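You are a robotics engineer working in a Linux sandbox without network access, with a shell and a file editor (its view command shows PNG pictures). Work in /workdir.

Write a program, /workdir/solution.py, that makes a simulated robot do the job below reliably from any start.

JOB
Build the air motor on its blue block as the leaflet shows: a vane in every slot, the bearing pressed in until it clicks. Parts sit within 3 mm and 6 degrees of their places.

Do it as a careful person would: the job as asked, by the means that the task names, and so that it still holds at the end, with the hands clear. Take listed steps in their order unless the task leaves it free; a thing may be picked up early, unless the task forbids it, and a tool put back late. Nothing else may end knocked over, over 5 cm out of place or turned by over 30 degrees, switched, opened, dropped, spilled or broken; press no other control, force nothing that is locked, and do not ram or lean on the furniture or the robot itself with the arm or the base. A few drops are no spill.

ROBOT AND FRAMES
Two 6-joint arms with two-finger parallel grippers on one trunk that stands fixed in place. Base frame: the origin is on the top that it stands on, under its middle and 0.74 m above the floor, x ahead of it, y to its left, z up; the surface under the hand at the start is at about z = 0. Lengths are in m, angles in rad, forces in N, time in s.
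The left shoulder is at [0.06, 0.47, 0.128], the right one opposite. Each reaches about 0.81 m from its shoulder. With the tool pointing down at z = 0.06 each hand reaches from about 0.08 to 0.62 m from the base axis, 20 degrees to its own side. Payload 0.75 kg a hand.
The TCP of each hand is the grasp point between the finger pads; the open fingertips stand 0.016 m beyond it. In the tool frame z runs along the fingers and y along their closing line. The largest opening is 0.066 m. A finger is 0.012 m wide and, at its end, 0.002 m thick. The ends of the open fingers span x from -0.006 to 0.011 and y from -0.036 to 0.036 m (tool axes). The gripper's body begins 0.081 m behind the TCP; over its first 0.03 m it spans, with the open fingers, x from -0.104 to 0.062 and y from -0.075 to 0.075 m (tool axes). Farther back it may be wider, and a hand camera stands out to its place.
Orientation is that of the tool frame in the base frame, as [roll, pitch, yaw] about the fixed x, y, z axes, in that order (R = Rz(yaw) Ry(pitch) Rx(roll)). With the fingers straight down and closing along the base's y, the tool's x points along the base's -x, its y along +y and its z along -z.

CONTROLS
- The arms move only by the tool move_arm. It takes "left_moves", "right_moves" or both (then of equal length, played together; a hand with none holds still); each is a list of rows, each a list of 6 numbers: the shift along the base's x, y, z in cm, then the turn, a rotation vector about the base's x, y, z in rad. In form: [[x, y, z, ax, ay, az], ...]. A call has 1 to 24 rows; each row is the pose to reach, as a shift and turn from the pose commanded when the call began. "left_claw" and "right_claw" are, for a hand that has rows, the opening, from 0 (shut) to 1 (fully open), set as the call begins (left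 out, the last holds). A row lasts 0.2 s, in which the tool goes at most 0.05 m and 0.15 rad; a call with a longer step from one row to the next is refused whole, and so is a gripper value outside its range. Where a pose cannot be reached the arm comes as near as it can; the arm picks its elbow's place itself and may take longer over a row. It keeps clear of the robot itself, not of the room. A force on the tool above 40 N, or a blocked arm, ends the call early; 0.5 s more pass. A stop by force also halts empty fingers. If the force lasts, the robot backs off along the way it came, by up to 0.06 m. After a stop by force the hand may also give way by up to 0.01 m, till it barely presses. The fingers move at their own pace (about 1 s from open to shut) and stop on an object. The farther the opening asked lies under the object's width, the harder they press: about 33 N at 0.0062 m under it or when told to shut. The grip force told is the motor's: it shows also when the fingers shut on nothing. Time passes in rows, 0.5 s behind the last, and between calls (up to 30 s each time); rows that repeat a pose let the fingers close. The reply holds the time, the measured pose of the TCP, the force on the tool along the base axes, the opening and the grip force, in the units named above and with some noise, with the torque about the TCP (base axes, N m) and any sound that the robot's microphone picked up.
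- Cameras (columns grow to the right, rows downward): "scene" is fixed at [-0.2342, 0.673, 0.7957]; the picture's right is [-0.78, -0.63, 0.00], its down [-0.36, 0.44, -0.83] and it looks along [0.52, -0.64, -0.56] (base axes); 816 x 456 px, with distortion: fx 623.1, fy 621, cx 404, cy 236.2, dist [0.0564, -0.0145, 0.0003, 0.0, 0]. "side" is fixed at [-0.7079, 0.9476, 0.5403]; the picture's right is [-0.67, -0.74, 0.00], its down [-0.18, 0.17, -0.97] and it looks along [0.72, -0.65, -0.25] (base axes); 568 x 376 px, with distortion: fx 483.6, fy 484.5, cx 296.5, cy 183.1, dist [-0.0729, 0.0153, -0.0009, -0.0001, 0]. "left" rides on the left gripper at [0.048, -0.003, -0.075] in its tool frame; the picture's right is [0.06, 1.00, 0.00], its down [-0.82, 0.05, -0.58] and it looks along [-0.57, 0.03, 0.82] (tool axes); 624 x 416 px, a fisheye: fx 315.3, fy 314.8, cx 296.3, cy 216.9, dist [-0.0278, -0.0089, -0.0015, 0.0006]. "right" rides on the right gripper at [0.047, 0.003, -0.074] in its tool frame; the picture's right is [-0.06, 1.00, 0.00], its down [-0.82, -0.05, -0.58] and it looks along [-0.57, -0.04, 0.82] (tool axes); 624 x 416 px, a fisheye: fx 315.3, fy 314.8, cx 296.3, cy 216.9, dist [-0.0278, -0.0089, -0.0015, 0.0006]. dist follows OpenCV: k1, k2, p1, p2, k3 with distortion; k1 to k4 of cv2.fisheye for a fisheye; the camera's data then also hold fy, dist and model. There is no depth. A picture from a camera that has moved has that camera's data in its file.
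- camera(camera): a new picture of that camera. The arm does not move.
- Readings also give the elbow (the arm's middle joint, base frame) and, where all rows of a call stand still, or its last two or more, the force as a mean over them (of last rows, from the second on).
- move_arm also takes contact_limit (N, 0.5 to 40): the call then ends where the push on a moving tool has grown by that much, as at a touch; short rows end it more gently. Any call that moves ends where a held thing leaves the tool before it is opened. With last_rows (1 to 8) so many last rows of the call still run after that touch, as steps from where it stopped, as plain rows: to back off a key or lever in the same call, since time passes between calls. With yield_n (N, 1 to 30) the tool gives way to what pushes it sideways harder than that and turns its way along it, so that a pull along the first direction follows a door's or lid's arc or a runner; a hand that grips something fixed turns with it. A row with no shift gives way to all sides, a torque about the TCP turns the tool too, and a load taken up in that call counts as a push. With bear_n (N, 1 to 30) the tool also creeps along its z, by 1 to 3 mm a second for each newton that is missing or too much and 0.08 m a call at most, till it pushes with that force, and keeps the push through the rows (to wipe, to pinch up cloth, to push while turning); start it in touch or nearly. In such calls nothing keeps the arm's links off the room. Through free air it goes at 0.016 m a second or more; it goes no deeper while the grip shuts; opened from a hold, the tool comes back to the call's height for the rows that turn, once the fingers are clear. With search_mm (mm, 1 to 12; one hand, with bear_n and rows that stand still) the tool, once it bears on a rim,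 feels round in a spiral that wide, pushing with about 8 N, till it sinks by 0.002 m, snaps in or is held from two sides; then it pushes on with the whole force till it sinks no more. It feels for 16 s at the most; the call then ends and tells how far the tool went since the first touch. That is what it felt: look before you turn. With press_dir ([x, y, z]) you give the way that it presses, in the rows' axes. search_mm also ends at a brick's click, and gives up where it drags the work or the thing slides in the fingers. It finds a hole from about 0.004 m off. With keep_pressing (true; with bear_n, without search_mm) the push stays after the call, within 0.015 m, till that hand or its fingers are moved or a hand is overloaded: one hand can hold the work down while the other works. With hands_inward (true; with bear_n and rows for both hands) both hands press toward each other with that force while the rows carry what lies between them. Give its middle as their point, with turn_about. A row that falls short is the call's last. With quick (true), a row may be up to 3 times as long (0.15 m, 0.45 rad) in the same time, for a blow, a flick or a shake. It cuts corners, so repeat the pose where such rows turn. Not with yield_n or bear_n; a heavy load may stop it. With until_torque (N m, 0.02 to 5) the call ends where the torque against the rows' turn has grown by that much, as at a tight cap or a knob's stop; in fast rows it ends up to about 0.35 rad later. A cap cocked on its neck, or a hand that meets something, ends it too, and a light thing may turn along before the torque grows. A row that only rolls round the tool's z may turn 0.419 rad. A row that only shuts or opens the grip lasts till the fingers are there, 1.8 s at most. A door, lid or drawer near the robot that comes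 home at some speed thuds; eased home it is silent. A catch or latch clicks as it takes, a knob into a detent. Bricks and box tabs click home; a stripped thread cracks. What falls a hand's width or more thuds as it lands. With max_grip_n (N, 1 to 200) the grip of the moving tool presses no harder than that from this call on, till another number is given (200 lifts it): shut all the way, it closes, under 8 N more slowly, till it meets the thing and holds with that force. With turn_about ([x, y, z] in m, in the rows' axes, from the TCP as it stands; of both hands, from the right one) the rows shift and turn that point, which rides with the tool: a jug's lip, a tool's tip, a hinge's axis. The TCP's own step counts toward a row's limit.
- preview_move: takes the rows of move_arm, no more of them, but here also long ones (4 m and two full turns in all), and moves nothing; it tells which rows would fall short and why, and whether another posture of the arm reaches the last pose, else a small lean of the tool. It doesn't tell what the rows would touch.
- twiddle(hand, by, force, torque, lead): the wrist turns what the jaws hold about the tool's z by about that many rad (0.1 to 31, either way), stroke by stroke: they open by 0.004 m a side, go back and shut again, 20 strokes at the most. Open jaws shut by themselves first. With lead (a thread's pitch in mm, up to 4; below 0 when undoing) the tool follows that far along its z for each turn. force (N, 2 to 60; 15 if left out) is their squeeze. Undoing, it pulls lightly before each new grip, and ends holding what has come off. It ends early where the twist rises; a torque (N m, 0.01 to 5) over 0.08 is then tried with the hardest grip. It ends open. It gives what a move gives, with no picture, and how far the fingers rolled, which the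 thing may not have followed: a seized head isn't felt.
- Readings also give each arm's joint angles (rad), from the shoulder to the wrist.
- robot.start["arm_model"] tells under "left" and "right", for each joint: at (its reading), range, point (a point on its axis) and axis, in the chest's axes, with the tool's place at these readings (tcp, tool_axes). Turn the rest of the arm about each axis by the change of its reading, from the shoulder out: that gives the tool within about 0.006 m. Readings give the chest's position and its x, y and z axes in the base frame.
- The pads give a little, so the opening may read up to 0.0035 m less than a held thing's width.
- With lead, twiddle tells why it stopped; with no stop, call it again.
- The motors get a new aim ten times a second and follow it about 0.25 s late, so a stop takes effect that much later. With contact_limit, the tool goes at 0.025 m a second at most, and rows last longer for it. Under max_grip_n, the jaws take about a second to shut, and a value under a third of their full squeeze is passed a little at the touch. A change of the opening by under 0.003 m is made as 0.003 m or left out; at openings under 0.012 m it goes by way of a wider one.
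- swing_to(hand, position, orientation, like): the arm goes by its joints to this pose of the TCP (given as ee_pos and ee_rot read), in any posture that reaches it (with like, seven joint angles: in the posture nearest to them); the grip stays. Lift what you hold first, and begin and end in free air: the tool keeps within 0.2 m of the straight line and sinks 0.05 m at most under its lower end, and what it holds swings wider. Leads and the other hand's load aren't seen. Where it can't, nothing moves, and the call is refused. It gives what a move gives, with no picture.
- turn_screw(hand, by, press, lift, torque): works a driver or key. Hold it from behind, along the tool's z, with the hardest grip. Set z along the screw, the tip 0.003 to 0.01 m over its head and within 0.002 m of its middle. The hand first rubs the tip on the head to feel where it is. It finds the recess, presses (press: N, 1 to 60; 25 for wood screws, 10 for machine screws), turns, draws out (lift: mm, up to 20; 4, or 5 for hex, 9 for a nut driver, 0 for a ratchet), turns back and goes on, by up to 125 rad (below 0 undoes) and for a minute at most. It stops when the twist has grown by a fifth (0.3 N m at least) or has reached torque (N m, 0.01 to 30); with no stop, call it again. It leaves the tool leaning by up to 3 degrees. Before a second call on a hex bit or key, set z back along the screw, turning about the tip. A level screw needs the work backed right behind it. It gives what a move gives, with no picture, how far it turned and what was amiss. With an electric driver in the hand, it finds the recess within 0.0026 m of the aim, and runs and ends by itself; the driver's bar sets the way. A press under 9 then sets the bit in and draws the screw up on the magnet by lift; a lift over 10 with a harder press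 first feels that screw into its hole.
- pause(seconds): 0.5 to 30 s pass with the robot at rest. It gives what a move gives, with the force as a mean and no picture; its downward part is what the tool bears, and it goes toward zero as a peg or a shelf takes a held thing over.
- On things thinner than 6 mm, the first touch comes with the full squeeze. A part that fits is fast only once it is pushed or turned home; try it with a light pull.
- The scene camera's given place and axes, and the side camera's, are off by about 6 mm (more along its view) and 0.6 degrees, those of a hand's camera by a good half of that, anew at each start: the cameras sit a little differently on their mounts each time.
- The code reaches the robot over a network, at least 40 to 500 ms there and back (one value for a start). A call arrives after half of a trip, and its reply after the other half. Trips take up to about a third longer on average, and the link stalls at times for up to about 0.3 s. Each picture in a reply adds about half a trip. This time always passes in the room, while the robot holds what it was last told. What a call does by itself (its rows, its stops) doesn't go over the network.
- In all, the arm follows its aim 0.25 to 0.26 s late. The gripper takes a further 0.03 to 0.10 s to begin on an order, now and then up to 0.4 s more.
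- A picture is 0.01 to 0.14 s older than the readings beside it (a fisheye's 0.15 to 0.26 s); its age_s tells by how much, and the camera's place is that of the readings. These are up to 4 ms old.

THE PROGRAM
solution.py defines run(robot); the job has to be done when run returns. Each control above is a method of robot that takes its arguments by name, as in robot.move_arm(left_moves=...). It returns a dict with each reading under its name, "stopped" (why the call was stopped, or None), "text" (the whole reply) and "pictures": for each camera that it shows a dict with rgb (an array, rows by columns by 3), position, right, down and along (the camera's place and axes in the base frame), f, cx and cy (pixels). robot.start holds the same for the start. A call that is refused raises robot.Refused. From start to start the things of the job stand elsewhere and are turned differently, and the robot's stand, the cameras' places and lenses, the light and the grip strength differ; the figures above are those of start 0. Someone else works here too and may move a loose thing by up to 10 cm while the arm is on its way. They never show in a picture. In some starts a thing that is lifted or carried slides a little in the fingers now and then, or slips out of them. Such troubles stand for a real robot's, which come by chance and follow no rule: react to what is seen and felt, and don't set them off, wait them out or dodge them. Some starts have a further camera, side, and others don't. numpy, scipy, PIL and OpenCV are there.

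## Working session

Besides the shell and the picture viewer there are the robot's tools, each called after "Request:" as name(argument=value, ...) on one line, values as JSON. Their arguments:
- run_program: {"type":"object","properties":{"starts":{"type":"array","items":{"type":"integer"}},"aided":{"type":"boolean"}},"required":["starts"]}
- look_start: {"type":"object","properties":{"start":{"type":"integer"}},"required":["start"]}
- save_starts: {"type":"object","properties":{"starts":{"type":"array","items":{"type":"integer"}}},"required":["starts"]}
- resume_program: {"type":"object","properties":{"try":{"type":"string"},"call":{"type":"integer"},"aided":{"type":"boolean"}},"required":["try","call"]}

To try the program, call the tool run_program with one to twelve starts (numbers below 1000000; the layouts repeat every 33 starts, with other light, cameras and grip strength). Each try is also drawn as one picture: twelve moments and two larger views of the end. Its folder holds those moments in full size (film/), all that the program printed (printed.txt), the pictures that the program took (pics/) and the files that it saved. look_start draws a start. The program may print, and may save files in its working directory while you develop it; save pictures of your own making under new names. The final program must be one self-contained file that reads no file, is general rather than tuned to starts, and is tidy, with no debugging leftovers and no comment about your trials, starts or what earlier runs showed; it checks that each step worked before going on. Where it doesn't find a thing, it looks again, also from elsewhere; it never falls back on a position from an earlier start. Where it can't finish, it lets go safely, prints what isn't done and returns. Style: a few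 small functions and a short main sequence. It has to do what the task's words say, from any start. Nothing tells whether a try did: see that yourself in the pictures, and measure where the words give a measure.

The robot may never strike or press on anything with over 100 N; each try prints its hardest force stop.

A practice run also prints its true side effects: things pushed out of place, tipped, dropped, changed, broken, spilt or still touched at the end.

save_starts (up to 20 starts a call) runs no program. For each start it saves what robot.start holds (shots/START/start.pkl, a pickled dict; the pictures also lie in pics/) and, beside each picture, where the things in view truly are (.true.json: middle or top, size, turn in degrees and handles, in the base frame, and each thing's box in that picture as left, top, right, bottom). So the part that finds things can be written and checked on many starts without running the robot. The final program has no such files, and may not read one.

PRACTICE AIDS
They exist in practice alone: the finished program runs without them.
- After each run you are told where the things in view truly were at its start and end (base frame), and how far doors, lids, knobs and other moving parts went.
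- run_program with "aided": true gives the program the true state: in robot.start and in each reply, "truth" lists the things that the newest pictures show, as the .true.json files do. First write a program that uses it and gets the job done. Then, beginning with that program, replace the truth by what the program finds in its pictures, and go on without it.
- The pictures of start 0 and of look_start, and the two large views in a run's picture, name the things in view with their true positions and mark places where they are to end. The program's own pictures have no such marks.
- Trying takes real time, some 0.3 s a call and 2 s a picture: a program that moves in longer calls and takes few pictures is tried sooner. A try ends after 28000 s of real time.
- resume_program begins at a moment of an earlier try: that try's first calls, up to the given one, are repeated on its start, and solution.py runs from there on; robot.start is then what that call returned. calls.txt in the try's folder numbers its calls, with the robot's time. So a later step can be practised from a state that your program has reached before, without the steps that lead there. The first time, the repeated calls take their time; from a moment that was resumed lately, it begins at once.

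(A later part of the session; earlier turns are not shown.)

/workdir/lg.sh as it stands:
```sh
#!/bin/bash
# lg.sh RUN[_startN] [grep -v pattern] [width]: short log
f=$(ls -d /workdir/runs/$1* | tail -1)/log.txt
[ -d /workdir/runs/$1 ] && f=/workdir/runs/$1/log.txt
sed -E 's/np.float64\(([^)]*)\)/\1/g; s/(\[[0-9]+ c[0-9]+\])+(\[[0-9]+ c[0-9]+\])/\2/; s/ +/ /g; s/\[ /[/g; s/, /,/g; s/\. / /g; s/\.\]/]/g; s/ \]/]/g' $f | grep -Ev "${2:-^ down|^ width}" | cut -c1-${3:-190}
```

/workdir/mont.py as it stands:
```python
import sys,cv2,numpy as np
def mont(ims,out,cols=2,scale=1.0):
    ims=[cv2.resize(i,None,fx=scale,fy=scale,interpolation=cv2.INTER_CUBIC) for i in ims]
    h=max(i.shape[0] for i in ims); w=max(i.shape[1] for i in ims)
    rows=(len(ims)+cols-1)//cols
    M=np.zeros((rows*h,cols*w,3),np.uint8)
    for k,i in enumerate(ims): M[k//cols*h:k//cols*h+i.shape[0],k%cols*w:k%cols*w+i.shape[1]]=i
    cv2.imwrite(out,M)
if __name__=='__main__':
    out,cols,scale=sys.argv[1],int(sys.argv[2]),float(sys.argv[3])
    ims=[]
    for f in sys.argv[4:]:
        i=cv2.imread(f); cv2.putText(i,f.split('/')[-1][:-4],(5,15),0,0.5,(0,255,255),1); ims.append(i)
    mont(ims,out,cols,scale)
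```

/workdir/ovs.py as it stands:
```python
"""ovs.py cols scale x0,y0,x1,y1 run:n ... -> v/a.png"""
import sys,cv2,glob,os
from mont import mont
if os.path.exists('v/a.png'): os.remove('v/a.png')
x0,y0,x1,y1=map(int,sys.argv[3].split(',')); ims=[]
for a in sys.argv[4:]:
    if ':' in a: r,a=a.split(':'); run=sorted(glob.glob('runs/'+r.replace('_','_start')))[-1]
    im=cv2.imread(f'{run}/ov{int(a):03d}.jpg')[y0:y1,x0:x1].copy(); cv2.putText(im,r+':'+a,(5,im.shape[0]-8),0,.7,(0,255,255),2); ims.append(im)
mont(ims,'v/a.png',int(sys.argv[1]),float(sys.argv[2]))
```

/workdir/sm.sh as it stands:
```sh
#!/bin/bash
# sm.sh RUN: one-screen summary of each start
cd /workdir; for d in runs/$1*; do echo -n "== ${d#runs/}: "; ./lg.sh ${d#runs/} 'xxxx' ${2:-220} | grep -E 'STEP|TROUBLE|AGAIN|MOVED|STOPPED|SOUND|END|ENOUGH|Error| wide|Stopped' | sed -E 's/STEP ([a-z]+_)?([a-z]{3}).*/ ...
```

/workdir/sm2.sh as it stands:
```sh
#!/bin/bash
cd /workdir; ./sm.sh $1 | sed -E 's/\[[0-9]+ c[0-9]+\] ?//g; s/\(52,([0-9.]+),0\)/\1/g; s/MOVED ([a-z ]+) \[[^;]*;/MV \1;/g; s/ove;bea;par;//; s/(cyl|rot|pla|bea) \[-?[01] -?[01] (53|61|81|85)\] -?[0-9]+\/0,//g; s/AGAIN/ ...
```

Request:
run_program(starts=[283,291,287,295,275,231,238,297,298,299,300,301], aided=true)

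```text
start 283: the program ran to its end; ended at 1379 s after 740 calls; force stops 0; side effects: none; picture: runs/088_start283/film.png
truly, at the start (base frame, m): motor bench block middle [0.42, 0.122, 0.017], turned -180.0 degrees; motor cylinder middle [0.327, -0.195, 0.023], turned -167.0 degrees; dowel pin middle [0.152, 0.224, 0.039], turned -93.0 degrees; motor rotor middle [0.281, 0.13, 0.042], turned 101.0 degrees; rotor vane middle [0.132, -0.044, 0.028], turned 24.0 degrees; rotor vane middle [0.146, -0.077, 0.028], turned 24.0 degrees; rotor vane middle [0.161, -0.11, 0.028], turned 24.0 degrees; rotor vane middle [0.175, -0.143, 0.028], turned 24.0 degrees; rotor vane middle [0.19, -0.175, 0.028], turned 24.0 degrees; rotor vane middle [0.204, -0.208, 0.028], turned 24.0 degrees; front end plate middle [0.128, 0.062, 0.006], turned -95.0 degrees; ball bearing middle [0.46, -0.265, 0.004], turned -54.0 degrees; vane holder middle [0.168, -0.126, 0.009], turned -66.0 degrees; rotor holder middle [0.154, 0.262, 0.01], turned -93.0 degrees; air motor leaflet middle [0.599, 0.006, 0.133], turned -90.0 degrees
truly, at the end (base frame, m): motor bench block middle [0.42, 0.122, 0.017], turned 180.0 degrees; motor cylinder middle [0.419, 0.121, 0.053], turned -179.0 degrees; dowel pin middle [0.42, 0.097, 0.048], turned 31.0 degrees; motor rotor middle [0.42, 0.121, 0.061], turned 0.0 degrees; rotor vane middle [0.436, 0.121, 0.052], turned 3.0 degrees; rotor vane middle [0.429, 0.137, 0.052], turned 64.0 degrees; rotor vane middle [0.412, 0.135, 0.052], turned -57.0 degrees; rotor vane middle [0.427, 0.108, 0.052], turned -57.0 degrees; rotor vane middle [0.404, 0.121, 0.052], turned 3.0 degrees; rotor vane middle [0.412, 0.108, 0.052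], turned 60.0 degrees; front end plate middle [0.42, 0.121, 0.081], turned 179.0 degrees; ball bearing middle [0.42, 0.121, 0.085], turned 57.0 degrees; rotor holder middle [0.154, 0.26, 0.01], turned -93.0 degrees

start 291: the program ran to its end; ended at 1649 s after 764 calls; force stops 0; side effects: none; picture: runs/088_start291/film.png
truly, at the start (base frame, m): motor bench block middle [0.337, 0.061, 0.017], turned -123.0 degrees; motor cylinder middle [0.195, 0.019, 0.023], turned 22.0 degrees; dowel pin middle [0.233, 0.223, 0.039], turned -115.0 degrees; motor rotor middle [0.106, 0.168, 0.042], turned -157.0 degrees; rotor vane middle [0.138, -0.223, 0.028], turned 26.0 degrees; rotor vane middle [0.153, -0.255, 0.028], turned 26.0 degrees; rotor vane middle [0.169, -0.287, 0.028], turned 26.0 degrees; rotor vane middle [0.185, -0.319, 0.028], turned 26.0 degrees; rotor vane middle [0.201, -0.352, 0.028], turned 26.0 degrees; rotor vane middle [0.217, -0.384, 0.028], turned 26.0 degrees; front end plate middle [0.256, -0.112, 0.006], turned -163.0 degrees; ball bearing middle [0.119, -0.02, 0.004], turned 161.0 degrees; vane holder middle [0.177, -0.303, 0.009], turned -64.0 degrees; air motor leaflet middle [0.575, 0.03, 0.133], turned -90.0 degrees; rotor holder middle [0.248, 0.258, 0.01], turned -115.0 degrees
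truly, at the end (base frame, m): motor bench block middle [0.337, 0.06, 0.017], turned -123.0 degrees; motor cylinder middle [0.337, 0.06, 0.053], turned -121.0 degrees; dowel pin middle [0.358, 0.047, 0.049], turned 173.0 degrees; motor rotor middle [0.337, 0.06, 0.061], turned 116.0 degrees; rotor vane middle [0.33, 0.074, 0.052], turned -65.0 degrees; rotor vane middle [0.32, 0.062, 0.052], turned -2.0 degrees; rotor vane middle [0.344, 0.047, 0.052], turned -64.0 degrees; rotor vane middle [0.329, 0.048, 0.052], turned 57.0 degrees; rotor vane middle [0.352, 0.06, 0.052], turned -3.0 degrees; rotor vane middle [0.346, 0.074, 0.052], turned 56.0 degrees; front end plate middle [0.337, 0.06, 0.081], turned -123.0 degrees; ball bearing middle [0.337, 0.06, 0.085], turned -143.0 degrees; vane holder middle [0.184, -0.304, 0.009], turned -64.0 degrees; fuse stand middle [0.225, 0.84, 0.007], turned 0.0 degrees; rotor holder middle [0.249, 0.258, 0.01], turned -114.0 degrees

start 287: the program ran to its end; ended at 1321 s after 728 calls; force stops 0; side effects: none; picture: runs/088_start287/film.png
truly, at the start (base frame, m): motor bench block middle [0.287, 0.052, 0.017], turned -116.0 degrees; motor cylinder middle [0.419, 0.089, 0.023], turned -14.0 degrees; dowel pin middle [0.197, 0.206, 0.039], turned -103.0 degrees; motor rotor middle [0.295, 0.17, 0.042], turned 104.0 degrees; rotor vane middle [0.282, -0.105, 0.028], turned -6.0 degrees; rotor vane middle [0.278, -0.141, 0.028], turned -6.0 degrees; rotor vane middle [0.275, -0.177, 0.028], turned -6.0 degrees; rotor vane middle [0.271, -0.213, 0.028], turned -6.0 degrees; rotor vane middle [0.268, -0.249, 0.028], turned -6.0 degrees; rotor vane middle [0.264, -0.284, 0.028], turned -6.0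 degrees; front end plate middle [0.429, -0.32, 0.006], turned -7.0 degrees; ball bearing middle [0.425, -0.04, 0.004], turned -38.0 degrees; vane holder middle [0.273, -0.195, 0.009], turned -96.0 degrees; rotor holder middle [0.206, 0.243, 0.01], turned -103.0 degrees; air motor leaflet middle [0.609, -0.083, 0.133], turned -90.0 degrees
truly, at the end (base frame, m): motor bench block middle [0.287, 0.052, 0.017], turned -116.0 degrees; motor cylinder middle [0.288, 0.052, 0.053], turned -115.0 degrees; motor rotor middle [0.288, 0.052, 0.061], turned -53.0 degrees; rotor vane middle [0.27, 0.049, 0.052], turned -170.0 degrees; rotor vane middle [0.297, 0.04, 0.052], turned -51.0 degrees; rotor vane middle [0.281, 0.037, 0.052], turned -110.0 degrees; rotor vane middle [0.303, 0.054, 0.052], turned -170.0 degrees; rotor vane middle [0.276, 0.067, 0.052], turned -49.0 degrees; rotor vane middle [0.294, 0.066, 0.052], turned -110.0 degrees; front end plate middle [0.288, 0.052, 0.081], turned -115.0 degrees; ball bearing middle [0.288, 0.052, 0.085], turned -5.0 degrees; rotor holder middle [0.205, 0.241, 0.01], turned -104.0 degrees

start 295: the program ran to its end; ended at 430 s after 165 calls; force stops 0; side effects: none; picture: runs/088_start295/film.png
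truly, at the start (base frame, m): motor bench block middle [0.221, -0.144, 0.017], turned 132.0 degrees; motor cylinder middle [0.357, -0.359, 0.023], turned 115.0 degrees; dowel pin middle [0.28, 0.05, 0.039], turned -89.0 degrees; motor rotor middle [0.368, 0.077, 0.042], turned -152.0 degrees; rotor vane middle [0.249, -0.333, 0.028], turned -11.0 degrees; rotor vane middle [0.242, -0.368, 0.028], turned -11.0 degrees; rotor vane middle [0.236, -0.403, 0.028], turned -11.0 degrees; rotor vane middle [0.229, -0.439, 0.028], turned -11.0 degrees; rotor vane middle [0.222, -0.474, 0.028], turned -11.0 degrees; rotor vane middle [0.215, -0.509, 0.028], turned -11.0 degrees; front end plate middle [0.411, -0.133, 0.006], turned 75.0 degrees; ball bearing middle [0.339, -0.277, 0.004], turned -74.0 degrees; vane holder middle [0.232, -0.421, 0.009], turned -101.0 degrees; fuse stand middle [0.275, 0.69, 0.007], turned 0.0 degrees; air motor leaflet middle [0.595, -0.226, 0.133], turned -87.0 degrees
truly, at the end (base frame, m): motor bench block middle [0.221, -0.144, 0.017], turned 132.0 degrees; motor cylinder middle [0.357, -0.359, 0.023], turned 115.0 degrees; dowel pin middle [0.28, 0.05, 0.039], turned -89.0 degrees; motor rotor middle [0.368, 0.077, 0.042], turned -152.0 degrees; rotor vane middle [0.249, -0.333, 0.028], turned -11.0 degrees; rotor vane middle [0.242, -0.368, 0.028], turned -11.0 degrees; rotor vane middle [0.236, -0.403, 0.028], turned -11.0 degrees; rotor vane middle [0.229, -0.439, 0.028], turned -11.0 degrees; rotor vane middle [0.222, -0.474, 0.028], turned -11.0 degrees; rotor vane middle [0.215, -0.509, 0.028], turned -11.0 degrees; front end plate middle [0.411, -0.133, 0.006], turned 75.0 degrees; ball bearing middle [0.339, -0.277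, 0.004], turned -74.0 degrees; fuse stand middle [0.275, 0.69, 0.007], turned 0.0 degrees; vane holder middle [0.232, -0.421, 0.009], turned -101.0 degrees

start 275: the program ran to its end; ended at 1273 s after 750 calls; force stops 1, the hardest at 40 N; side effects: none; picture: runs/088_start275/film.png
truly, at the start (base frame, m): motor bench block middle [0.355, -0.111, 0.017], turned 89.0 degrees; motor cylinder middle [0.323, -0.24, 0.023], turned 157.0 degrees; dowel pin middle [0.284, 0.188, 0.039], turned -118.0 degrees; motor rotor middle [0.348, 0.034, 0.042], turned 120.0 degrees; rotor vane middle [0.167, -0.264, 0.028], turned 17.0 degrees; rotor vane middle [0.177, -0.298, 0.028], turned 17.0 degrees; rotor vane middle [0.187, -0.332, 0.028], turned 17.0 degrees; rotor vane middle [0.198, -0.367, 0.028], turned 17.0 degrees; rotor vane middle [0.208, -0.401, 0.028], turned 17.0 degrees; rotor vane middle [0.219, -0.436, 0.028], turned 17.0 degrees; front end plate middle [0.323, -0.351, 0.006], turned -35.0 degrees; ball bearing middle [0.249, -0.154, 0.004], turned -82.0 degrees; vane holder middle [0.193, -0.35, 0.009], turned -73.0 degrees; rotor holder middle [0.302, 0.222, 0.01], turned -118.0 degrees; air motor leaflet middle [0.55, -0.084, 0.133], turned -85.0 degrees; fuse stand middle [0.275, 0.79, 0.007], turned 0.0 degrees
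truly, at the end (base frame, m): motor bench block middle [0.355, -0.111, 0.017], turned 89.0 degrees; motor cylinder middle [0.354, -0.11, 0.053], turned 91.0 degrees; dowel pin middle [0.33, -0.111, 0.048], turned -58.0 degrees; motor rotor middle [0.354, -0.111, 0.061], turned 88.0 degrees; rotor vane middle [0.342, -0.117, 0.052], turned 29.0 degrees; rotor vane middle [0.342, -0.103, 0.052], turned -34.0 degrees; rotor vane middle [0.367, -0.119, 0.052], turned 147.0 degrees; front end plate middle [0.354, -0.111, 0.081], turned 90.0 degrees; ball bearing middle [0.354, -0.111, 0.085], turned -80.0 degrees; vane holder middle [0.199, -0.348, 0.009], turned -73.0 degrees; fuse stand middle [0.275, 0.79, 0.007], turned 0.0 degrees

start 231: the program ran to its end; ended at 1220 s after 639 calls; force stops 0; side effects: none; picture: runs/088_start231/film.png
truly, at the start (base frame, m): motor bench block middle [0.304, -0.149, 0.017], turned 176.0 degrees; motor cylinder middle [0.36, -0.006, 0.023], turned 37.0 degrees; dowel pin middle [0.164, 0.082, 0.039], turned -120.0 degrees; motor rotor middle [0.117, -0.018, 0.042], turned -88.0 degrees; rotor vane middle [0.266, -0.291, 0.028], turned 23.0 degrees; rotor vane middle [0.279, -0.324, 0.028], turned 23.0 degrees; rotor vane middle [0.293, -0.357, 0.028], turned 23.0 degrees; rotor vane middle [0.307, -0.391, 0.028], turned 23.0 degrees; rotor vane middle [0.321, -0.424, 0.028], turned 23.0 degrees; rotor vane middle [0.335, -0.457, 0.028], turned 23.0 degrees; front end plate middle [0.127, -0.32, 0.006], turned 47.0 degrees; ball bearing middle [0.512, -0.399, 0.004], turned 157.0 degrees; vane holder middle [0.3, -0.374, 0.009], turned -67.0 degrees; fuse stand middle [0.275, 0.74, 0.007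], turned 0.0 degrees; air motor leaflet middle [0.565, -0.068, 0.133], turned -88.0 degrees
truly, at the end (base frame, m): motor bench block middle [0.304, -0.149, 0.017], turned 176.0 degrees; motor cylinder middle [0.304, -0.149, 0.053], turned 176.0 degrees; dowel pin middle [0.302, -0.173, 0.048], turned -127.0 degrees; motor rotor middle [0.304, -0.149, 0.061], turned -123.0 degrees; rotor vane middle [0.296, -0.161, 0.052], turned 56.0 degrees; rotor vane middle [0.289, -0.148, 0.052], turned -3.0 degrees; rotor vane middle [0.31, -0.161, 0.052], turned 117.0 degrees; rotor vane middle [0.298, -0.137, 0.052], turned -63.0 degrees; rotor vane middle [0.318, -0.15, 0.052], turned 177.0 degrees; rotor vane middle [0.311, -0.137, 0.052], turned 57.0 degrees; front end plate middle [0.304, -0.149, 0.081], turned 175.0 degrees; ball bearing middle [0.304, -0.149, 0.085], turned -154.0 degrees; vane holder middle [0.305, -0.378, 0.009], turned -68.0 degrees; fuse stand middle [0.275, 0.74, 0.007], turned 0.0 degrees

start 238: the program ran to its end; ended at 1119 s after 676 calls; force stops 0; side effects: none; picture: runs/088_start238/film.png
truly, at the start (base frame, m): motor bench block middle [0.382, -0.178, 0.017], turned 57.0 degrees; motor cylinder middle [0.178, 0.049, 0.023], turned -100.0 degrees; dowel pin middle [0.267, 0.173, 0.039], turned -81.0 degrees; motor rotor middle [0.193, -0.074, 0.042], turned 34.0 degrees; rotor vane middle [0.158, -0.187, 0.028], turned -1.0 degrees; rotor vane middle [0.157, -0.223, 0.028], turned -1.0 degrees; rotor vane middle [0.157, -0.259, 0.028], turned -1.0 degrees; rotor vane middle [0.156, -0.295, 0.028], turned -1.0 degrees; rotor vane middle [0.155, -0.331, 0.028], turned -1.0 degrees; rotor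 vane middle [0.155, -0.367, 0.028], turned -1.0 degrees; front end plate middle [0.401, -0.385, 0.006], turned -40.0 degrees; ball bearing middle [0.318, -0.466, 0.004], turned -165.0 degrees; vane holder middle [0.156, -0.277, 0.009], turned -91.0 degrees; rotor holder middle [0.261, 0.21, 0.01], turned -81.0 degrees; fuse stand middle [0.275, 0.79, 0.007], turned 0.0 degrees
truly, at the end (base frame, m): motor bench block middle [0.382, -0.178, 0.017], turned 57.0 degrees; motor cylinder middle [0.382, -0.178, 0.053], turned 55.0 degrees; dowel pin middle [0.362, -0.164, 0.048], turned 177.0 degrees; motor rotor middle [0.382, -0.178, 0.061], turned -2.0 degrees; rotor vane middle [0.39, -0.166, 0.052], turned 60.0 degrees; rotor vane middle [0.396, -0.178, 0.052], turned 179.0 degrees; rotor vane middle [0.375, -0.165, 0.052], turned -61.0 degrees; rotor vane middle [0.389, -0.191, 0.052], turned 118.0 degrees; rotor vane middle [0.368, -0.177, 0.052], turned -2.0 degrees; rotor vane middle [0.374, -0.19, 0.052], turned -122.0 degrees; front end plate middle [0.382, -0.178, 0.081], turned 55.0 degrees; ball bearing middle [0.382, -0.178, 0.085], turned -140.0 degrees; vane holder middle [0.19, -0.26, 0.009], turned -90.0 degrees

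start 297: the program ran to its end; ended at 1214 s after 631 calls; force stops 0; side effects: none; picture: runs/088_start297/film.png
truly, at the start (base frame, m): motor bench block middle [0.304, -0.149, 0.017], turned 176.0 degrees; motor cylinder middle [0.36, -0.006, 0.023], turned 37.0 degrees; dowel pin middle [0.164, 0.082, 0.039], turned -120.0 degrees; motor rotor middle [0.117, -0.018, 0.042], turned -88.0 degrees; rotor vane middle [0.266, -0.291, 0.028], turned 23.0 degrees; rotor vane middle [0.279, -0.324, 0.028], turned 23.0 degrees; rotor vane middle [0.293, -0.357, 0.028], turned 23.0 degrees; rotor vane middle [0.307, -0.391, 0.028], turned 23.0 degrees; rotor vane middle [0.321, -0.424, 0.028], turned 23.0 degrees; rotor vane middle [0.335, -0.457, 0.028], turned 23.0 degrees; front end plate middle [0.127, -0.32, 0.006], turned 47.0 degrees; ball bearing middle [0.512, -0.399, 0.004], turned 157.0 degrees; vane holder middle [0.3, -0.374, 0.009], turned -67.0 degrees; fuse stand middle [0.275, 0.74, 0.007], turned 0.0 degrees
truly, at the end (base frame, m): motor bench block middle [0.304, -0.149, 0.017], turned 176.0 degrees; motor cylinder middle [0.304, -0.149, 0.053], turned 177.0 degrees; dowel pin middle [0.303, -0.173, 0.048], turned -127.0 degrees; motor rotor middle [0.304, -0.149, 0.061], turned -123.0 degrees; rotor vane middle [0.296, -0.161, 0.052], turned 57.0 degrees; rotor vane middle [0.29, -0.148, 0.052], turned -3.0 degrees; rotor vane middle [0.31, -0.162, 0.052], turned 117.0 degrees; rotor vane middle [0.318, -0.15, 0.052], turned 178.0 degrees; rotor vane middle [0.298, -0.137, 0.052], turned -63.0 degrees; rotor vane middle [0.311, -0.137, 0.052], turned 57.0 degrees; front end plate middle [0.304, -0.148, 0.081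], turned 177.0 degrees; ball bearing middle [0.304, -0.148, 0.085], turned -149.0 degrees; vane holder middle [0.302, -0.377, 0.009], turned -68.0 degrees; fuse stand middle [0.275, 0.74, 0.007], turned 0.0 degrees

start 298: the program ran to its end; ended at 1183 s after 677 calls; force stops 0; side effects: none; picture: runs/088_start298/film.png
truly, at the start (base frame, m): motor bench block middle [0.155, 0.015, 0.017], turned -52.0 degrees; motor cylinder middle [0.305, -0.106, 0.023], turned -164.0 degrees; dowel pin middle [0.285, 0.052, 0.039], turned -96.0 degrees; motor rotor middle [0.203, 0.165, 0.02], turned -98.0 degrees; rotor vane middle [0.313, -0.281, 0.028], turned -11.0 degrees; rotor vane middle [0.306, -0.317, 0.028], turned -11.0 degrees; rotor vane middle [0.3, -0.352, 0.028], turned -11.0 degrees; rotor vane middle [0.293, -0.387, 0.028], turned -11.0 degrees; rotor vane middle [0.286, -0.423, 0.028], turned -11.0 degrees; rotor vane middle [0.28, -0.458, 0.028], turned -11.0 degrees; front end plate middle [0.4, -0.215, 0.006], turned -116.0 degrees; ball bearing middle [0.167, -0.269, 0.004], turned 124.0 degrees; vane holder middle [0.296, -0.37, 0.009], turned -101.0 degrees; fuse stand middle [0.275, 0.79, 0.007], turned 0.0 degrees; rotor holder middle [0.288, 0.09, 0.01], turned -96.0 degrees
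truly, at the end (base frame, m): motor bench block middle [0.155, 0.015, 0.017], turned -52.0 degrees; motor cylinder middle [0.155, 0.015, 0.053], turned -50.0 degrees; dowel pin middle [0.174, 0.03, 0.048], turned -172.0 degrees; motor rotor middle [0.155, 0.015, 0.061], turned 68.0 degrees; rotor vane middle [0.149, 0.001, 0.052], turned -114.0 degrees; rotor vane middle [0.138, 0.012, 0.052], turned -174.0 degrees; rotor vane middle [0.145, 0.027, 0.052], turned -53.0 degrees; rotor vane middle [0.164, 0.003, 0.052], turned 127.0 degrees; rotor vane middle [0.16, 0.029, 0.052], turned -113.0 degrees; rotor vane middle [0.17, 0.017, 0.052], turned -173.0 degrees; front end plate middle [0.155, 0.015, 0.081], turned -50.0 degrees; ball bearing middle [0.155, 0.015, 0.085], turned 131.0 degrees; vane holder middle [0.297, -0.371, 0.009], turned -101.0 degrees; fuse stand middle [0.275, 0.79, 0.007], turned 0.0 degrees

start 299: the program ran to its end; ended at 1114 s after 628 calls; force stops 0; side effects: none; picture: runs/088_start299/film.png
truly, at the start (base frame, m): motor bench block middle [0.391, -0.175, 0.017], turned -9.0 degrees; motor cylinder middle [0.167, 0.115, 0.023], turned -35.0 degrees; dowel pin middle [0.294, 0.171, 0.039], turned -76.0 degrees; motor rotor middle [0.203, 0.005, 0.042], turned -158.0 degrees; rotor vane middle [0.196, -0.077, 0.028], turned 21.0 degrees; rotor vane middle [0.209, -0.111, 0.028], turned 21.0 degrees; rotor vane middle [0.222, -0.144, 0.028], turned 21.0 degrees; rotor vane middle [0.234, -0.178, 0.028], turned 21.0 degrees; rotor vane middle [0.247, -0.211, 0.028], turned 21.0 degrees; rotor vane middle [0.26, -0.245, 0.028], turned 21.0 degrees; front end plate middle [0.329, -0.348, 0.006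], turned 44.0 degrees; ball bearing middle [0.393, 0.039, 0.004], turned -54.0 degrees; rotor holder middle [0.285, 0.208, 0.01], turned -76.0 degrees; vane holder middle [0.228, -0.161, 0.009], turned -69.0 degrees
truly, at the end (base frame, m): motor bench block middle [0.391, -0.175, 0.017], turned -9.0 degrees; motor cylinder middle [0.392, -0.175, 0.053], turned -7.0 degrees; dowel pin middle [0.395, -0.151, 0.048], turned 174.0 degrees; motor rotor middle [0.391, -0.175, 0.061], turned 172.0 degrees; rotor vane middle [0.382, -0.187, 0.052], turned 51.0 degrees; rotor vane middle [0.376, -0.173, 0.052], turned -9.0 degrees; rotor vane middle [0.397, -0.189, 0.052], turned 112.0 degrees; rotor vane middle [0.385, -0.162, 0.052], turned -68.0 degrees; rotor vane middle [0.405, -0.177, 0.052], turned 172.0 degrees; rotor vane middle [0.399, -0.164, 0.052], turned 52.0 degrees; front end plate middle [0.391, -0.175, 0.081], turned -9.0 degrees; ball bearing middle [0.391, -0.175, 0.085], turned -36.0 degrees

start 300: the program ran to its end; ended at 1153 s after 646 calls; force stops 0; side effects: none; picture: runs/088_start300/film.png
truly, at the start (base frame, m): motor bench block middle [0.208, 0.001, 0.017], turned 85.0 degrees; motor cylinder middle [0.087, 0.166, 0.023], turned 28.0 degrees; dowel pin middle [0.21, 0.256, 0.039], turned -103.0 degrees; motor rotor middle [0.326, 0.108, 0.042], turned -131.0 degrees; rotor vane middle [0.052, -0.161, 0.028], turned 31.0 degrees; rotor vane middle [0.071, -0.192, 0.028], turned 31.0 degrees; rotor vane middle [0.089, -0.222, 0.028], turned 31.0 degrees; rotor vane middle [0.108, -0.253, 0.028], turned 31.0 degrees; rotor vane middle [0.126, -0.284, 0.028], turned 31.0 degrees; rotor vane middle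 [0.145, -0.315, 0.028], turned 31.0 degrees; front end plate middle [0.248, -0.207, 0.006], turned 157.0 degrees; ball bearing middle [0.283, -0.099, 0.004], turned 35.0 degrees; air motor leaflet middle [0.491, -0.061, 0.133], turned -88.0 degrees; rotor holder middle [0.219, 0.293, 0.01], turned -103.0 degrees; vane holder middle [0.099, -0.238, 0.009], turned -59.0 degrees
truly, at the end (base frame, m): motor bench block middle [0.208, 0.001, 0.017], turned 85.0 degrees; motor cylinder middle [0.208, 0.001, 0.053], turned 85.0 degrees; dowel pin middle [0.183, 0.003, 0.048], turned -64.0 degrees; motor rotor middle [0.208, 0.001, 0.061], turned -36.0 degrees; rotor vane middle [0.222, 0.007, 0.052], turned -158.0 degrees; rotor vane middle [0.209, 0.016, 0.052], turned -99.0 degrees; rotor vane middle [0.206, -0.015, 0.052], turned 80.0 degrees; rotor vane middle [0.194, -0.005, 0.052], turned -158.0 degrees; rotor vane middle [0.195, 0.01, 0.052], turned 142.0 degrees; front end plate middle [0.208, 0.002, 0.081], turned 85.0 degrees; ball bearing middle [0.208, 0.002, 0.085], turned 30.0 degrees; rotor holder middle [0.22, 0.293, 0.01], turned -102.0 degrees

start 301: the program ran to its end; ended at 1397 s after 698 calls; force stops 0; side effects: none; picture: runs/088_start301/film.png
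truly, at the start (base frame, m): motor bench block middle [0.16, -0.153, 0.017], turned 112.0 degrees; motor cylinder middle [0.16, 0.153, 0.023], turned 180.0 degrees; dowel pin middle [0.07, 0.217, 0.039], turned -56.0 degrees; motor rotor middle [0.085, 0.098, 0.042], turned -174.0 degrees; rotor vane middle [0.044, -0.094, 0.028], turned -1.0 degrees; rotor vane middle [0.043, -0.13, 0.028], turned -1.0 degrees; rotor vane middle [0.043, -0.166, 0.028], turned -1.0 degrees; rotor vane middle [0.042, -0.202, 0.028], turned -1.0 degrees; rotor vane middle [0.041, -0.238, 0.028], turned -1.0 degrees; rotor vane middle [0.041, -0.274, 0.028], turned -1.0 degrees; front end plate middle [-0.115, -0.004, 0.006], turned -42.0 degrees; ball bearing middle [0.21, 0.01, 0.004], turned -135.0 degrees; rod handle leaflet middle [0.706, 0.32, 0.113], turned 90.0 degrees; air motor leaflet middle [0.358, -0.049, 0.133], turned -88.0 degrees; vane holder middle [0.042, -0.184, 0.009], turned -91.0 degrees
truly, at the end (base frame, m): motor bench block middle [0.16, -0.153, 0.017], turned 112.0 degrees; motor cylinder middle [0.16, -0.153, 0.053], turned 112.0 degrees; dowel pin middle [0.137, -0.162, 0.048], turned 55.0 degrees; motor rotor middle [0.16, -0.153, 0.061], turned 173.0 degrees; rotor vane middle [0.168, -0.142, 0.052], turned -128.0 degrees; rotor vane middle [0.154, -0.14, 0.052], turned 113.0 degrees; rotor vane middle [0.174, -0.155, 0.052], turned -8.0 degrees; rotor vane middle [0.146, -0.151, 0.052], turned 172.0 degrees; rotor vane middle [0.165, -0.166, 0.052], turned -67.0 degrees; rotor vane middle [0.151, -0.164, 0.052], turned 52.0 degrees; front end plate middle [0.159, -0.153, 0.081], turned 112.0 degrees; ball bearing middle [0.159, -0.153, 0.085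], turned -141.0 degrees
```

```bash
cd /workdir; cp final_v17a.py solution.py; ./sm2.sh 088 420; echo; ./lg.sh 088_start295 '^calibrate|^seat|guesses' 170 | tail -50
```

```text
== 088_start231: pin;cyl;pin;rot;rot;van;van;van;van;van;van;van;pla;MV front end plate;w;!front plate cannot be seen;bea;bea;snap;END 639 1798 [pin [0 24 48] 57/0,[13.4,13.4,13.9,14.0,14.4,15.0]];
== 088_start238: pin;cyl;pin;rot;rot;van;MV vane holder;van;van;van;van;van;van;pla;bea;bea;snap;END 676 1745 [pin [1 24 48] 119/1,[14.0,14.0,14.4,14.4,14.8,14.8]];
== 088_start275: pin;cyl;MV motor cylinder;w;!cylinder cannot be seen; A;pin;w;w;STOPPED;rot;rot;van;van;van;van;van;van;van;pla;!front plate cannot be seen in the fingers;SLIP;!front plate has slipped from the fingers;bea;bea;snap;END 750 1876 [pin [0 25 48] -147/0,[14.3,14.4,15.3]];
== 088_start283: pin;cyl;MV motor cylinder;w;!cylinder cannot be seen;!pin cannot be seen;pin;rot;rot;van;van;van;van;van;van;van;pla;bea;bea;snap;END 740 2040 [pin [0 25 48] -149/1,[15.3,15.7,16.0,16.0,16.1,17.5]];
== 088_start287: pin;cyl;pin;w;w;w;rot;rot;van;A;van;van;van;van;van;van;pla;w;bea;bea;snap;END 728 2044 [[15.6,15.7,16.1,16.2,17.3,18.6]];
== 088_start291: pin;cyl;pin;rot;A;rot;van;w;van;van;van;w;van;w;van;w;w; A;van;pla;SLIP;MV front end plate;!front plate has slipped from the fingers;w;bea;w;bea;snap;END 764 2389 [pin [-1 25 49] -63/1,[14.4,14.8,15.0,15.7,16.6,17.1]];
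== 088_start295: pin;w;!pin cannot be seen;w;!pin cannot be seen;w;!pin cannot be seen;w;!pin cannot be seen;Stopped;END 165 440 [[]];
== 088_start297: pin;cyl;pin;rot;rot;van;van;A;van;van;van;van;van;pla;bea;bea;snap;END 631 1821 [pin [-1 24 48] 57/0,[13.4,13.9,14.0,14.0,14.3,14.4]];
== 088_start298: pin;A;A;cyl;pin;rot;rot;van;van;van;van;van;van;van;pla;bea;bea;snap;END 677 1848 [pin [0 24 48] -119/0,[14.9,15.0,15.1,15.2,15.6,17.3]];
== 088_start299: pin;cyl;pin;rot;rot;van;van;van;van;van;van;van;pla;bea;bea;snap;END 628 1726 [pin [0 24 48] -176/1,[13.6,14.1,14.3,15.0,15.1,15.2]];
== 088_start300: pin;cyl;pin;rot;rot;van;van;van;van;van;van;van;pla;bea;bea;snap;END 646 1803 [pin [0 25 48] -149/1,[15.0,15.2,15.2,15.8,16.1,16.4]];
== 088_start301: pin;cyl;MV motor cylinder;w;!cylinder cannot be seen;pin;rot;w;A;rot;van;van;van;van;A;A;van;van;van;pla;bea;bea;snap;END 698 1987 [pin [0 25 48] -57/0,[13.6,13.9,14.1,14.1,14.2,14.3]];

[31 c39] spot block True 155 155 [2.23 -1.46] true-off [-4 3] 1
leaflet 0.89 8
leaflet true-off [-5 6] -1
CHECKPOINT s2 call 42
STEP find_parts
CHECKPOINT views73 call 73
seek vane holder [(77,2),(49,29),(47,33),(43,4),(33,88)]
[32 c77] spot vane holder True 130 106 [0.13 1.3] true-off [0 3] -179
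seek pin stand [(76,1),(67,10),(67,5),(62,4),(54,6)]
[33 c81] spot pin stand True 84 82 [-3.48 -3.07] true-off [-3 -4] 2
seek cylinder [(60,3),(58,7),(47,3),(32,8),(31,476)]
[34 c84] spot cylinder True 146 119 [-0.98 1.68] true-off [0 5] 1
seek front plate [(74,7),(74,9),(72,7),(67,2),(65,6)]
[35 c86] spot front plate True 132 102 [1.3 1.89] true-off [-3 7] 1
seek rotor [(73,3),(65,4),(52,0),(47,2),(38,8)]
[36 c90] spot rotor True 126 97 [-2.06 0.4] true-off [-4 -2] -179
seek bearing [(85,5),(80,6),(76,4),(68,3),(48,5)]
[37 c93] spot bearing True 78 78 [1.4 1.01] true-off [-1 6] 74
CHECKPOINT s3 call 93
STEP set_pin
[38 c97] spot pin stand True 87 84 [-0.33 -0.43] true-off [-4 -4] 1
plan pin right 1.62 lean 0.3 [1.18 0.6 1.33 -0.06 0.92 0.04] [1.23 -0.06 2.24 -0.24 0.71 0.56]
[41 c103] lean False 1 [28.05 0.48 38.2] 0.161 (62,15) []
 wide [('pin stand',66,49),('pin',62,15)][42 c103] -> [-5 0 0] [(64,61),(45,14)]
lost sight [('pin stand',64,61),('pin',45,14)]
TROUBLE set_pin the pin cannot be seen
 truth [('block',[221,-144,17],0),('cylinder',[357,-359,23],0),('pin',[280,50,39],0),('rotor',[368,77,42],0),('vane',[249,-333,28],0),('vane',[242,-368,28],0),('vane',[23
[43 c115] spot pin stand True 90 89 [6.26 0.59] true-off [-4 -4] 1
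plan pin right 1.97 lean 0.45 [1.21 0.62 1.31 -0.16 0.93 0.1] [1.28 -0.11 2.35 -0.46 0.56 0.8]
[46 c121] lean False 1 [29.62 0.2 38.5] 0.135 (62,16) []
 wide [('pin stand',69,44),('pin',62,16)][47 c121] -> [-5 5 0] [(66,64),(45,12)]
lost sight [('pin stand',66,64),('pin',45,12)]
TROUBLE set_pin the pin cannot be seen
 truth [('block',[221,-144,17],0),('cylinder',[357,-359,23],0),('pin',[280,50,39],0),('rotor',[368,77,42],0),('vane',[249,-333,28],0),('vane',[242,-368,28],0),('vane',[23
[48 c133] spot pin stand True 92 91 [6.34 -4.85] true-off [-3 -4] 2
plan pin right 1.94 lean 0.3 [1.2 0.7 1.14 -0.12 1.14 0.07] [1.23 -0.06 2.24 -0.24 0.71 0.56]
[51 c138] lean False 1 [29.62 -0.07 38.55] 0.135 (62,13) []
 wide [('pin stand',62,47),('pin',62,13)][52 c138] -> [-5 0 0] [(60,58),(45,10)]
lost sight [('pin stand',60,58),('pin',45,10)]
TROUBLE set_pin the pin cannot be seen
 truth [('block',[221,-144,17],0),('cylinder',[357,-359,23],0),('pin',[280,50,39],0),('rotor',[368,77,42],0),('vane',[249,-333,28],0),('vane',[242,-368,28],0),('vane',[23
[53 c150] spot pin stand True 90 88 [6.28 0.2] true-off [-3 -4] 2
plan pin right 1.93 lean 0.3 [1.2 0.7 1.14 -0.12 1.14 0.06] [1.23 -0.06 2.24 -0.24 0.71 0.56]
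[56 c156] lean False 1 [29.4 -0.87 38.57] 0.139 (62,11) []
 wide [('pin stand',63,46),('pin',62,11)][57 c156] -> [-5 0 0] [(60,58),(45,12)]
lost sight [('pin stand',60,58),('pin',45,12)]
TROUBLE set_pin the pin cannot be seen
 truth [('block',[221,-144,17],0),('cylinder',[357,-359,23],0),('pin',[280,50,39],0),('rotor',[368,77,42],0),('vane',[249,-333,28],0),('vane',[242,-368,28],0),('vane',[23
Stopped,as the pin cannot be seen Not done: set pin,set cylinder,press pin,set rotor,square rotor,set vane,set vane,set vane,set vane,set vane,set vane,check vanes,set pl
END 165 440 cam 76 move 316 cpu 32 [[]]
```

```bash
cd /workdir; for d in runs/088*; do echo -n "${d: -3} "; ./lg.sh $(basename $d) | grep -E ' lean (True|False)' | sed -E 's/.* lean//; s/True//' | tr '\n' '|'; echo; done
```

```text
231   2 [0.3 28.76 54.51] 0.066 (124,97) ['pin [0 26 54] 57/4']|  2 [0.74 28.51 54.96] 0.066 (124,99) ['pin [0 26 54] 57/4']|
238   2 [-0.18 25.46 49.13] 0.011 (91,86) ['pin [0 25 48] 119/0']|  2 [0.02 25.35 49.19] 0.01 (124,102) ['pin [0 25 48] 119/0']|
275   2 [3.78 28.65 56.54] 0.087 (106,94) ['pin [2 27 56] -148/5']|  2 [3.67 28.39 57.36] 0.081 (124,111) ['pin [2 27 56] -148/5']|  2 [0.11 21.43 57.77] 0.053 (124,104) ['pin [0 23 56] -149/2']|
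283   2 [0.48 24.77 51.63] 0.011 (124,100) ['pin [1 25 51] -149/0']| False 2 [0.59 24.78 51.7] 0.005 (124,55) ['pin [1 25 51] -149/0']|  2 [0.33 24.85 51.33] 0.008 (124,102) ['pin [1 25 51] -149/0']|
287   2 [-1.31 25.36 58.12] 0.023 (124,101) ['pin [-1 25 56] -90/1']|  2 [0.18 25.69 55.34] 0.017 (124,68) ['pin [-1 25 56] -90/1']|
291   2 [-2.87 26.03 53.16] 0.052 (124,95) ['pin [-1 26 52] -62/3']|  2 [-1.94 27.04 50.74] 0.052 (124,102) ['pin [-1 26 52] -62/3']|
295  False 1 [28.05 0.48 38.2] 0.161 (62,15) []| False 1 [29.62 0.2 38.5] 0.135 (62,16) []| False 1 [29.62 -0.07 38.55] 0.135 (62,13) []| False 1 [29.4 -0.87 38.57] 0.139 (62,11) []|
297   2 [-0.61 26.77 56.49] 0.037 (124,101) ['pin [-1 25 54] 55/2']|  2 [-0.58 26.66 55.25] 0.035 (124,108) ['pin [-1 25 54] 55/2']|
298   2 [-0.38 27.9 52.72] 0.053 (124,108) ['pin [0 26 52] -121/3']|  2 [-0.33 27.77 52.24] 0.048 (124,104) ['pin [0 26 52] -121/3']|
299   2 [0.57 24.2 49.01] 0.012 (82,78) ['pin [0 24 48] -176/0']|  2 [0.6 24.5 49.23] 0.008 (124,92) ['pin [0 24 48] -176/0']|
300   2 [1.06 26.75 49.46] 0.039 (124,98) ['pin [1 25 49] -150/2']|  2 [1.09 26.87 48.8] 0.041 (124,109) ['pin [1 25 49] -150/2']|
301   2 [0.58 25.78 56.59] 0.021 (106,97) ['pin [1 26 56] -57/1']|  2 [0.82 25.86 56.76] 0.028 (124,106) ['pin [1 26 56] -57/1']|
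```

```bash
cd /workdir; python ovs.py 3 0.75 200,0,1000,560 088_295:38 39 41 42 44 49; ./lg.sh 087_start295 '^calibrate|^seat|guesses' 170 | sed -n '/STEP set_pin/,+8p'
```

```text
STEP set_pin
[38 c97] spot pin stand True 87 86 [0.55 0.63] true-off [-3 -4] 1
plan pin right 1.62 lean 0.3 [1.17 0.6 1.33 -0.06 0.92 0.04] [1.23 -0.05 2.24 -0.24 0.71 0.56]
[39 c103] wide lean True [30.43 -0.2 73.01] [(65,50),(45,18)]
 settle pin [5.6 2 4.3 101.6 11.8] [(65,50),(45,18)]
[40 c105] wide lean True [35.3 -0.11 73.54] [(59,58),(45,41)]
 settle pin [1.5 0.2 -3.4 88.3 1.6] [(59,58),(45,41)]
[41 c107] settle pin [-0.6 -0.4 1.7 7.2 -7.8] [(63,61),(45,35)]
[42 c110] round [0.56 -1.08 -0.65 4.08 -7.53] [(46,30),(45,42)]
```

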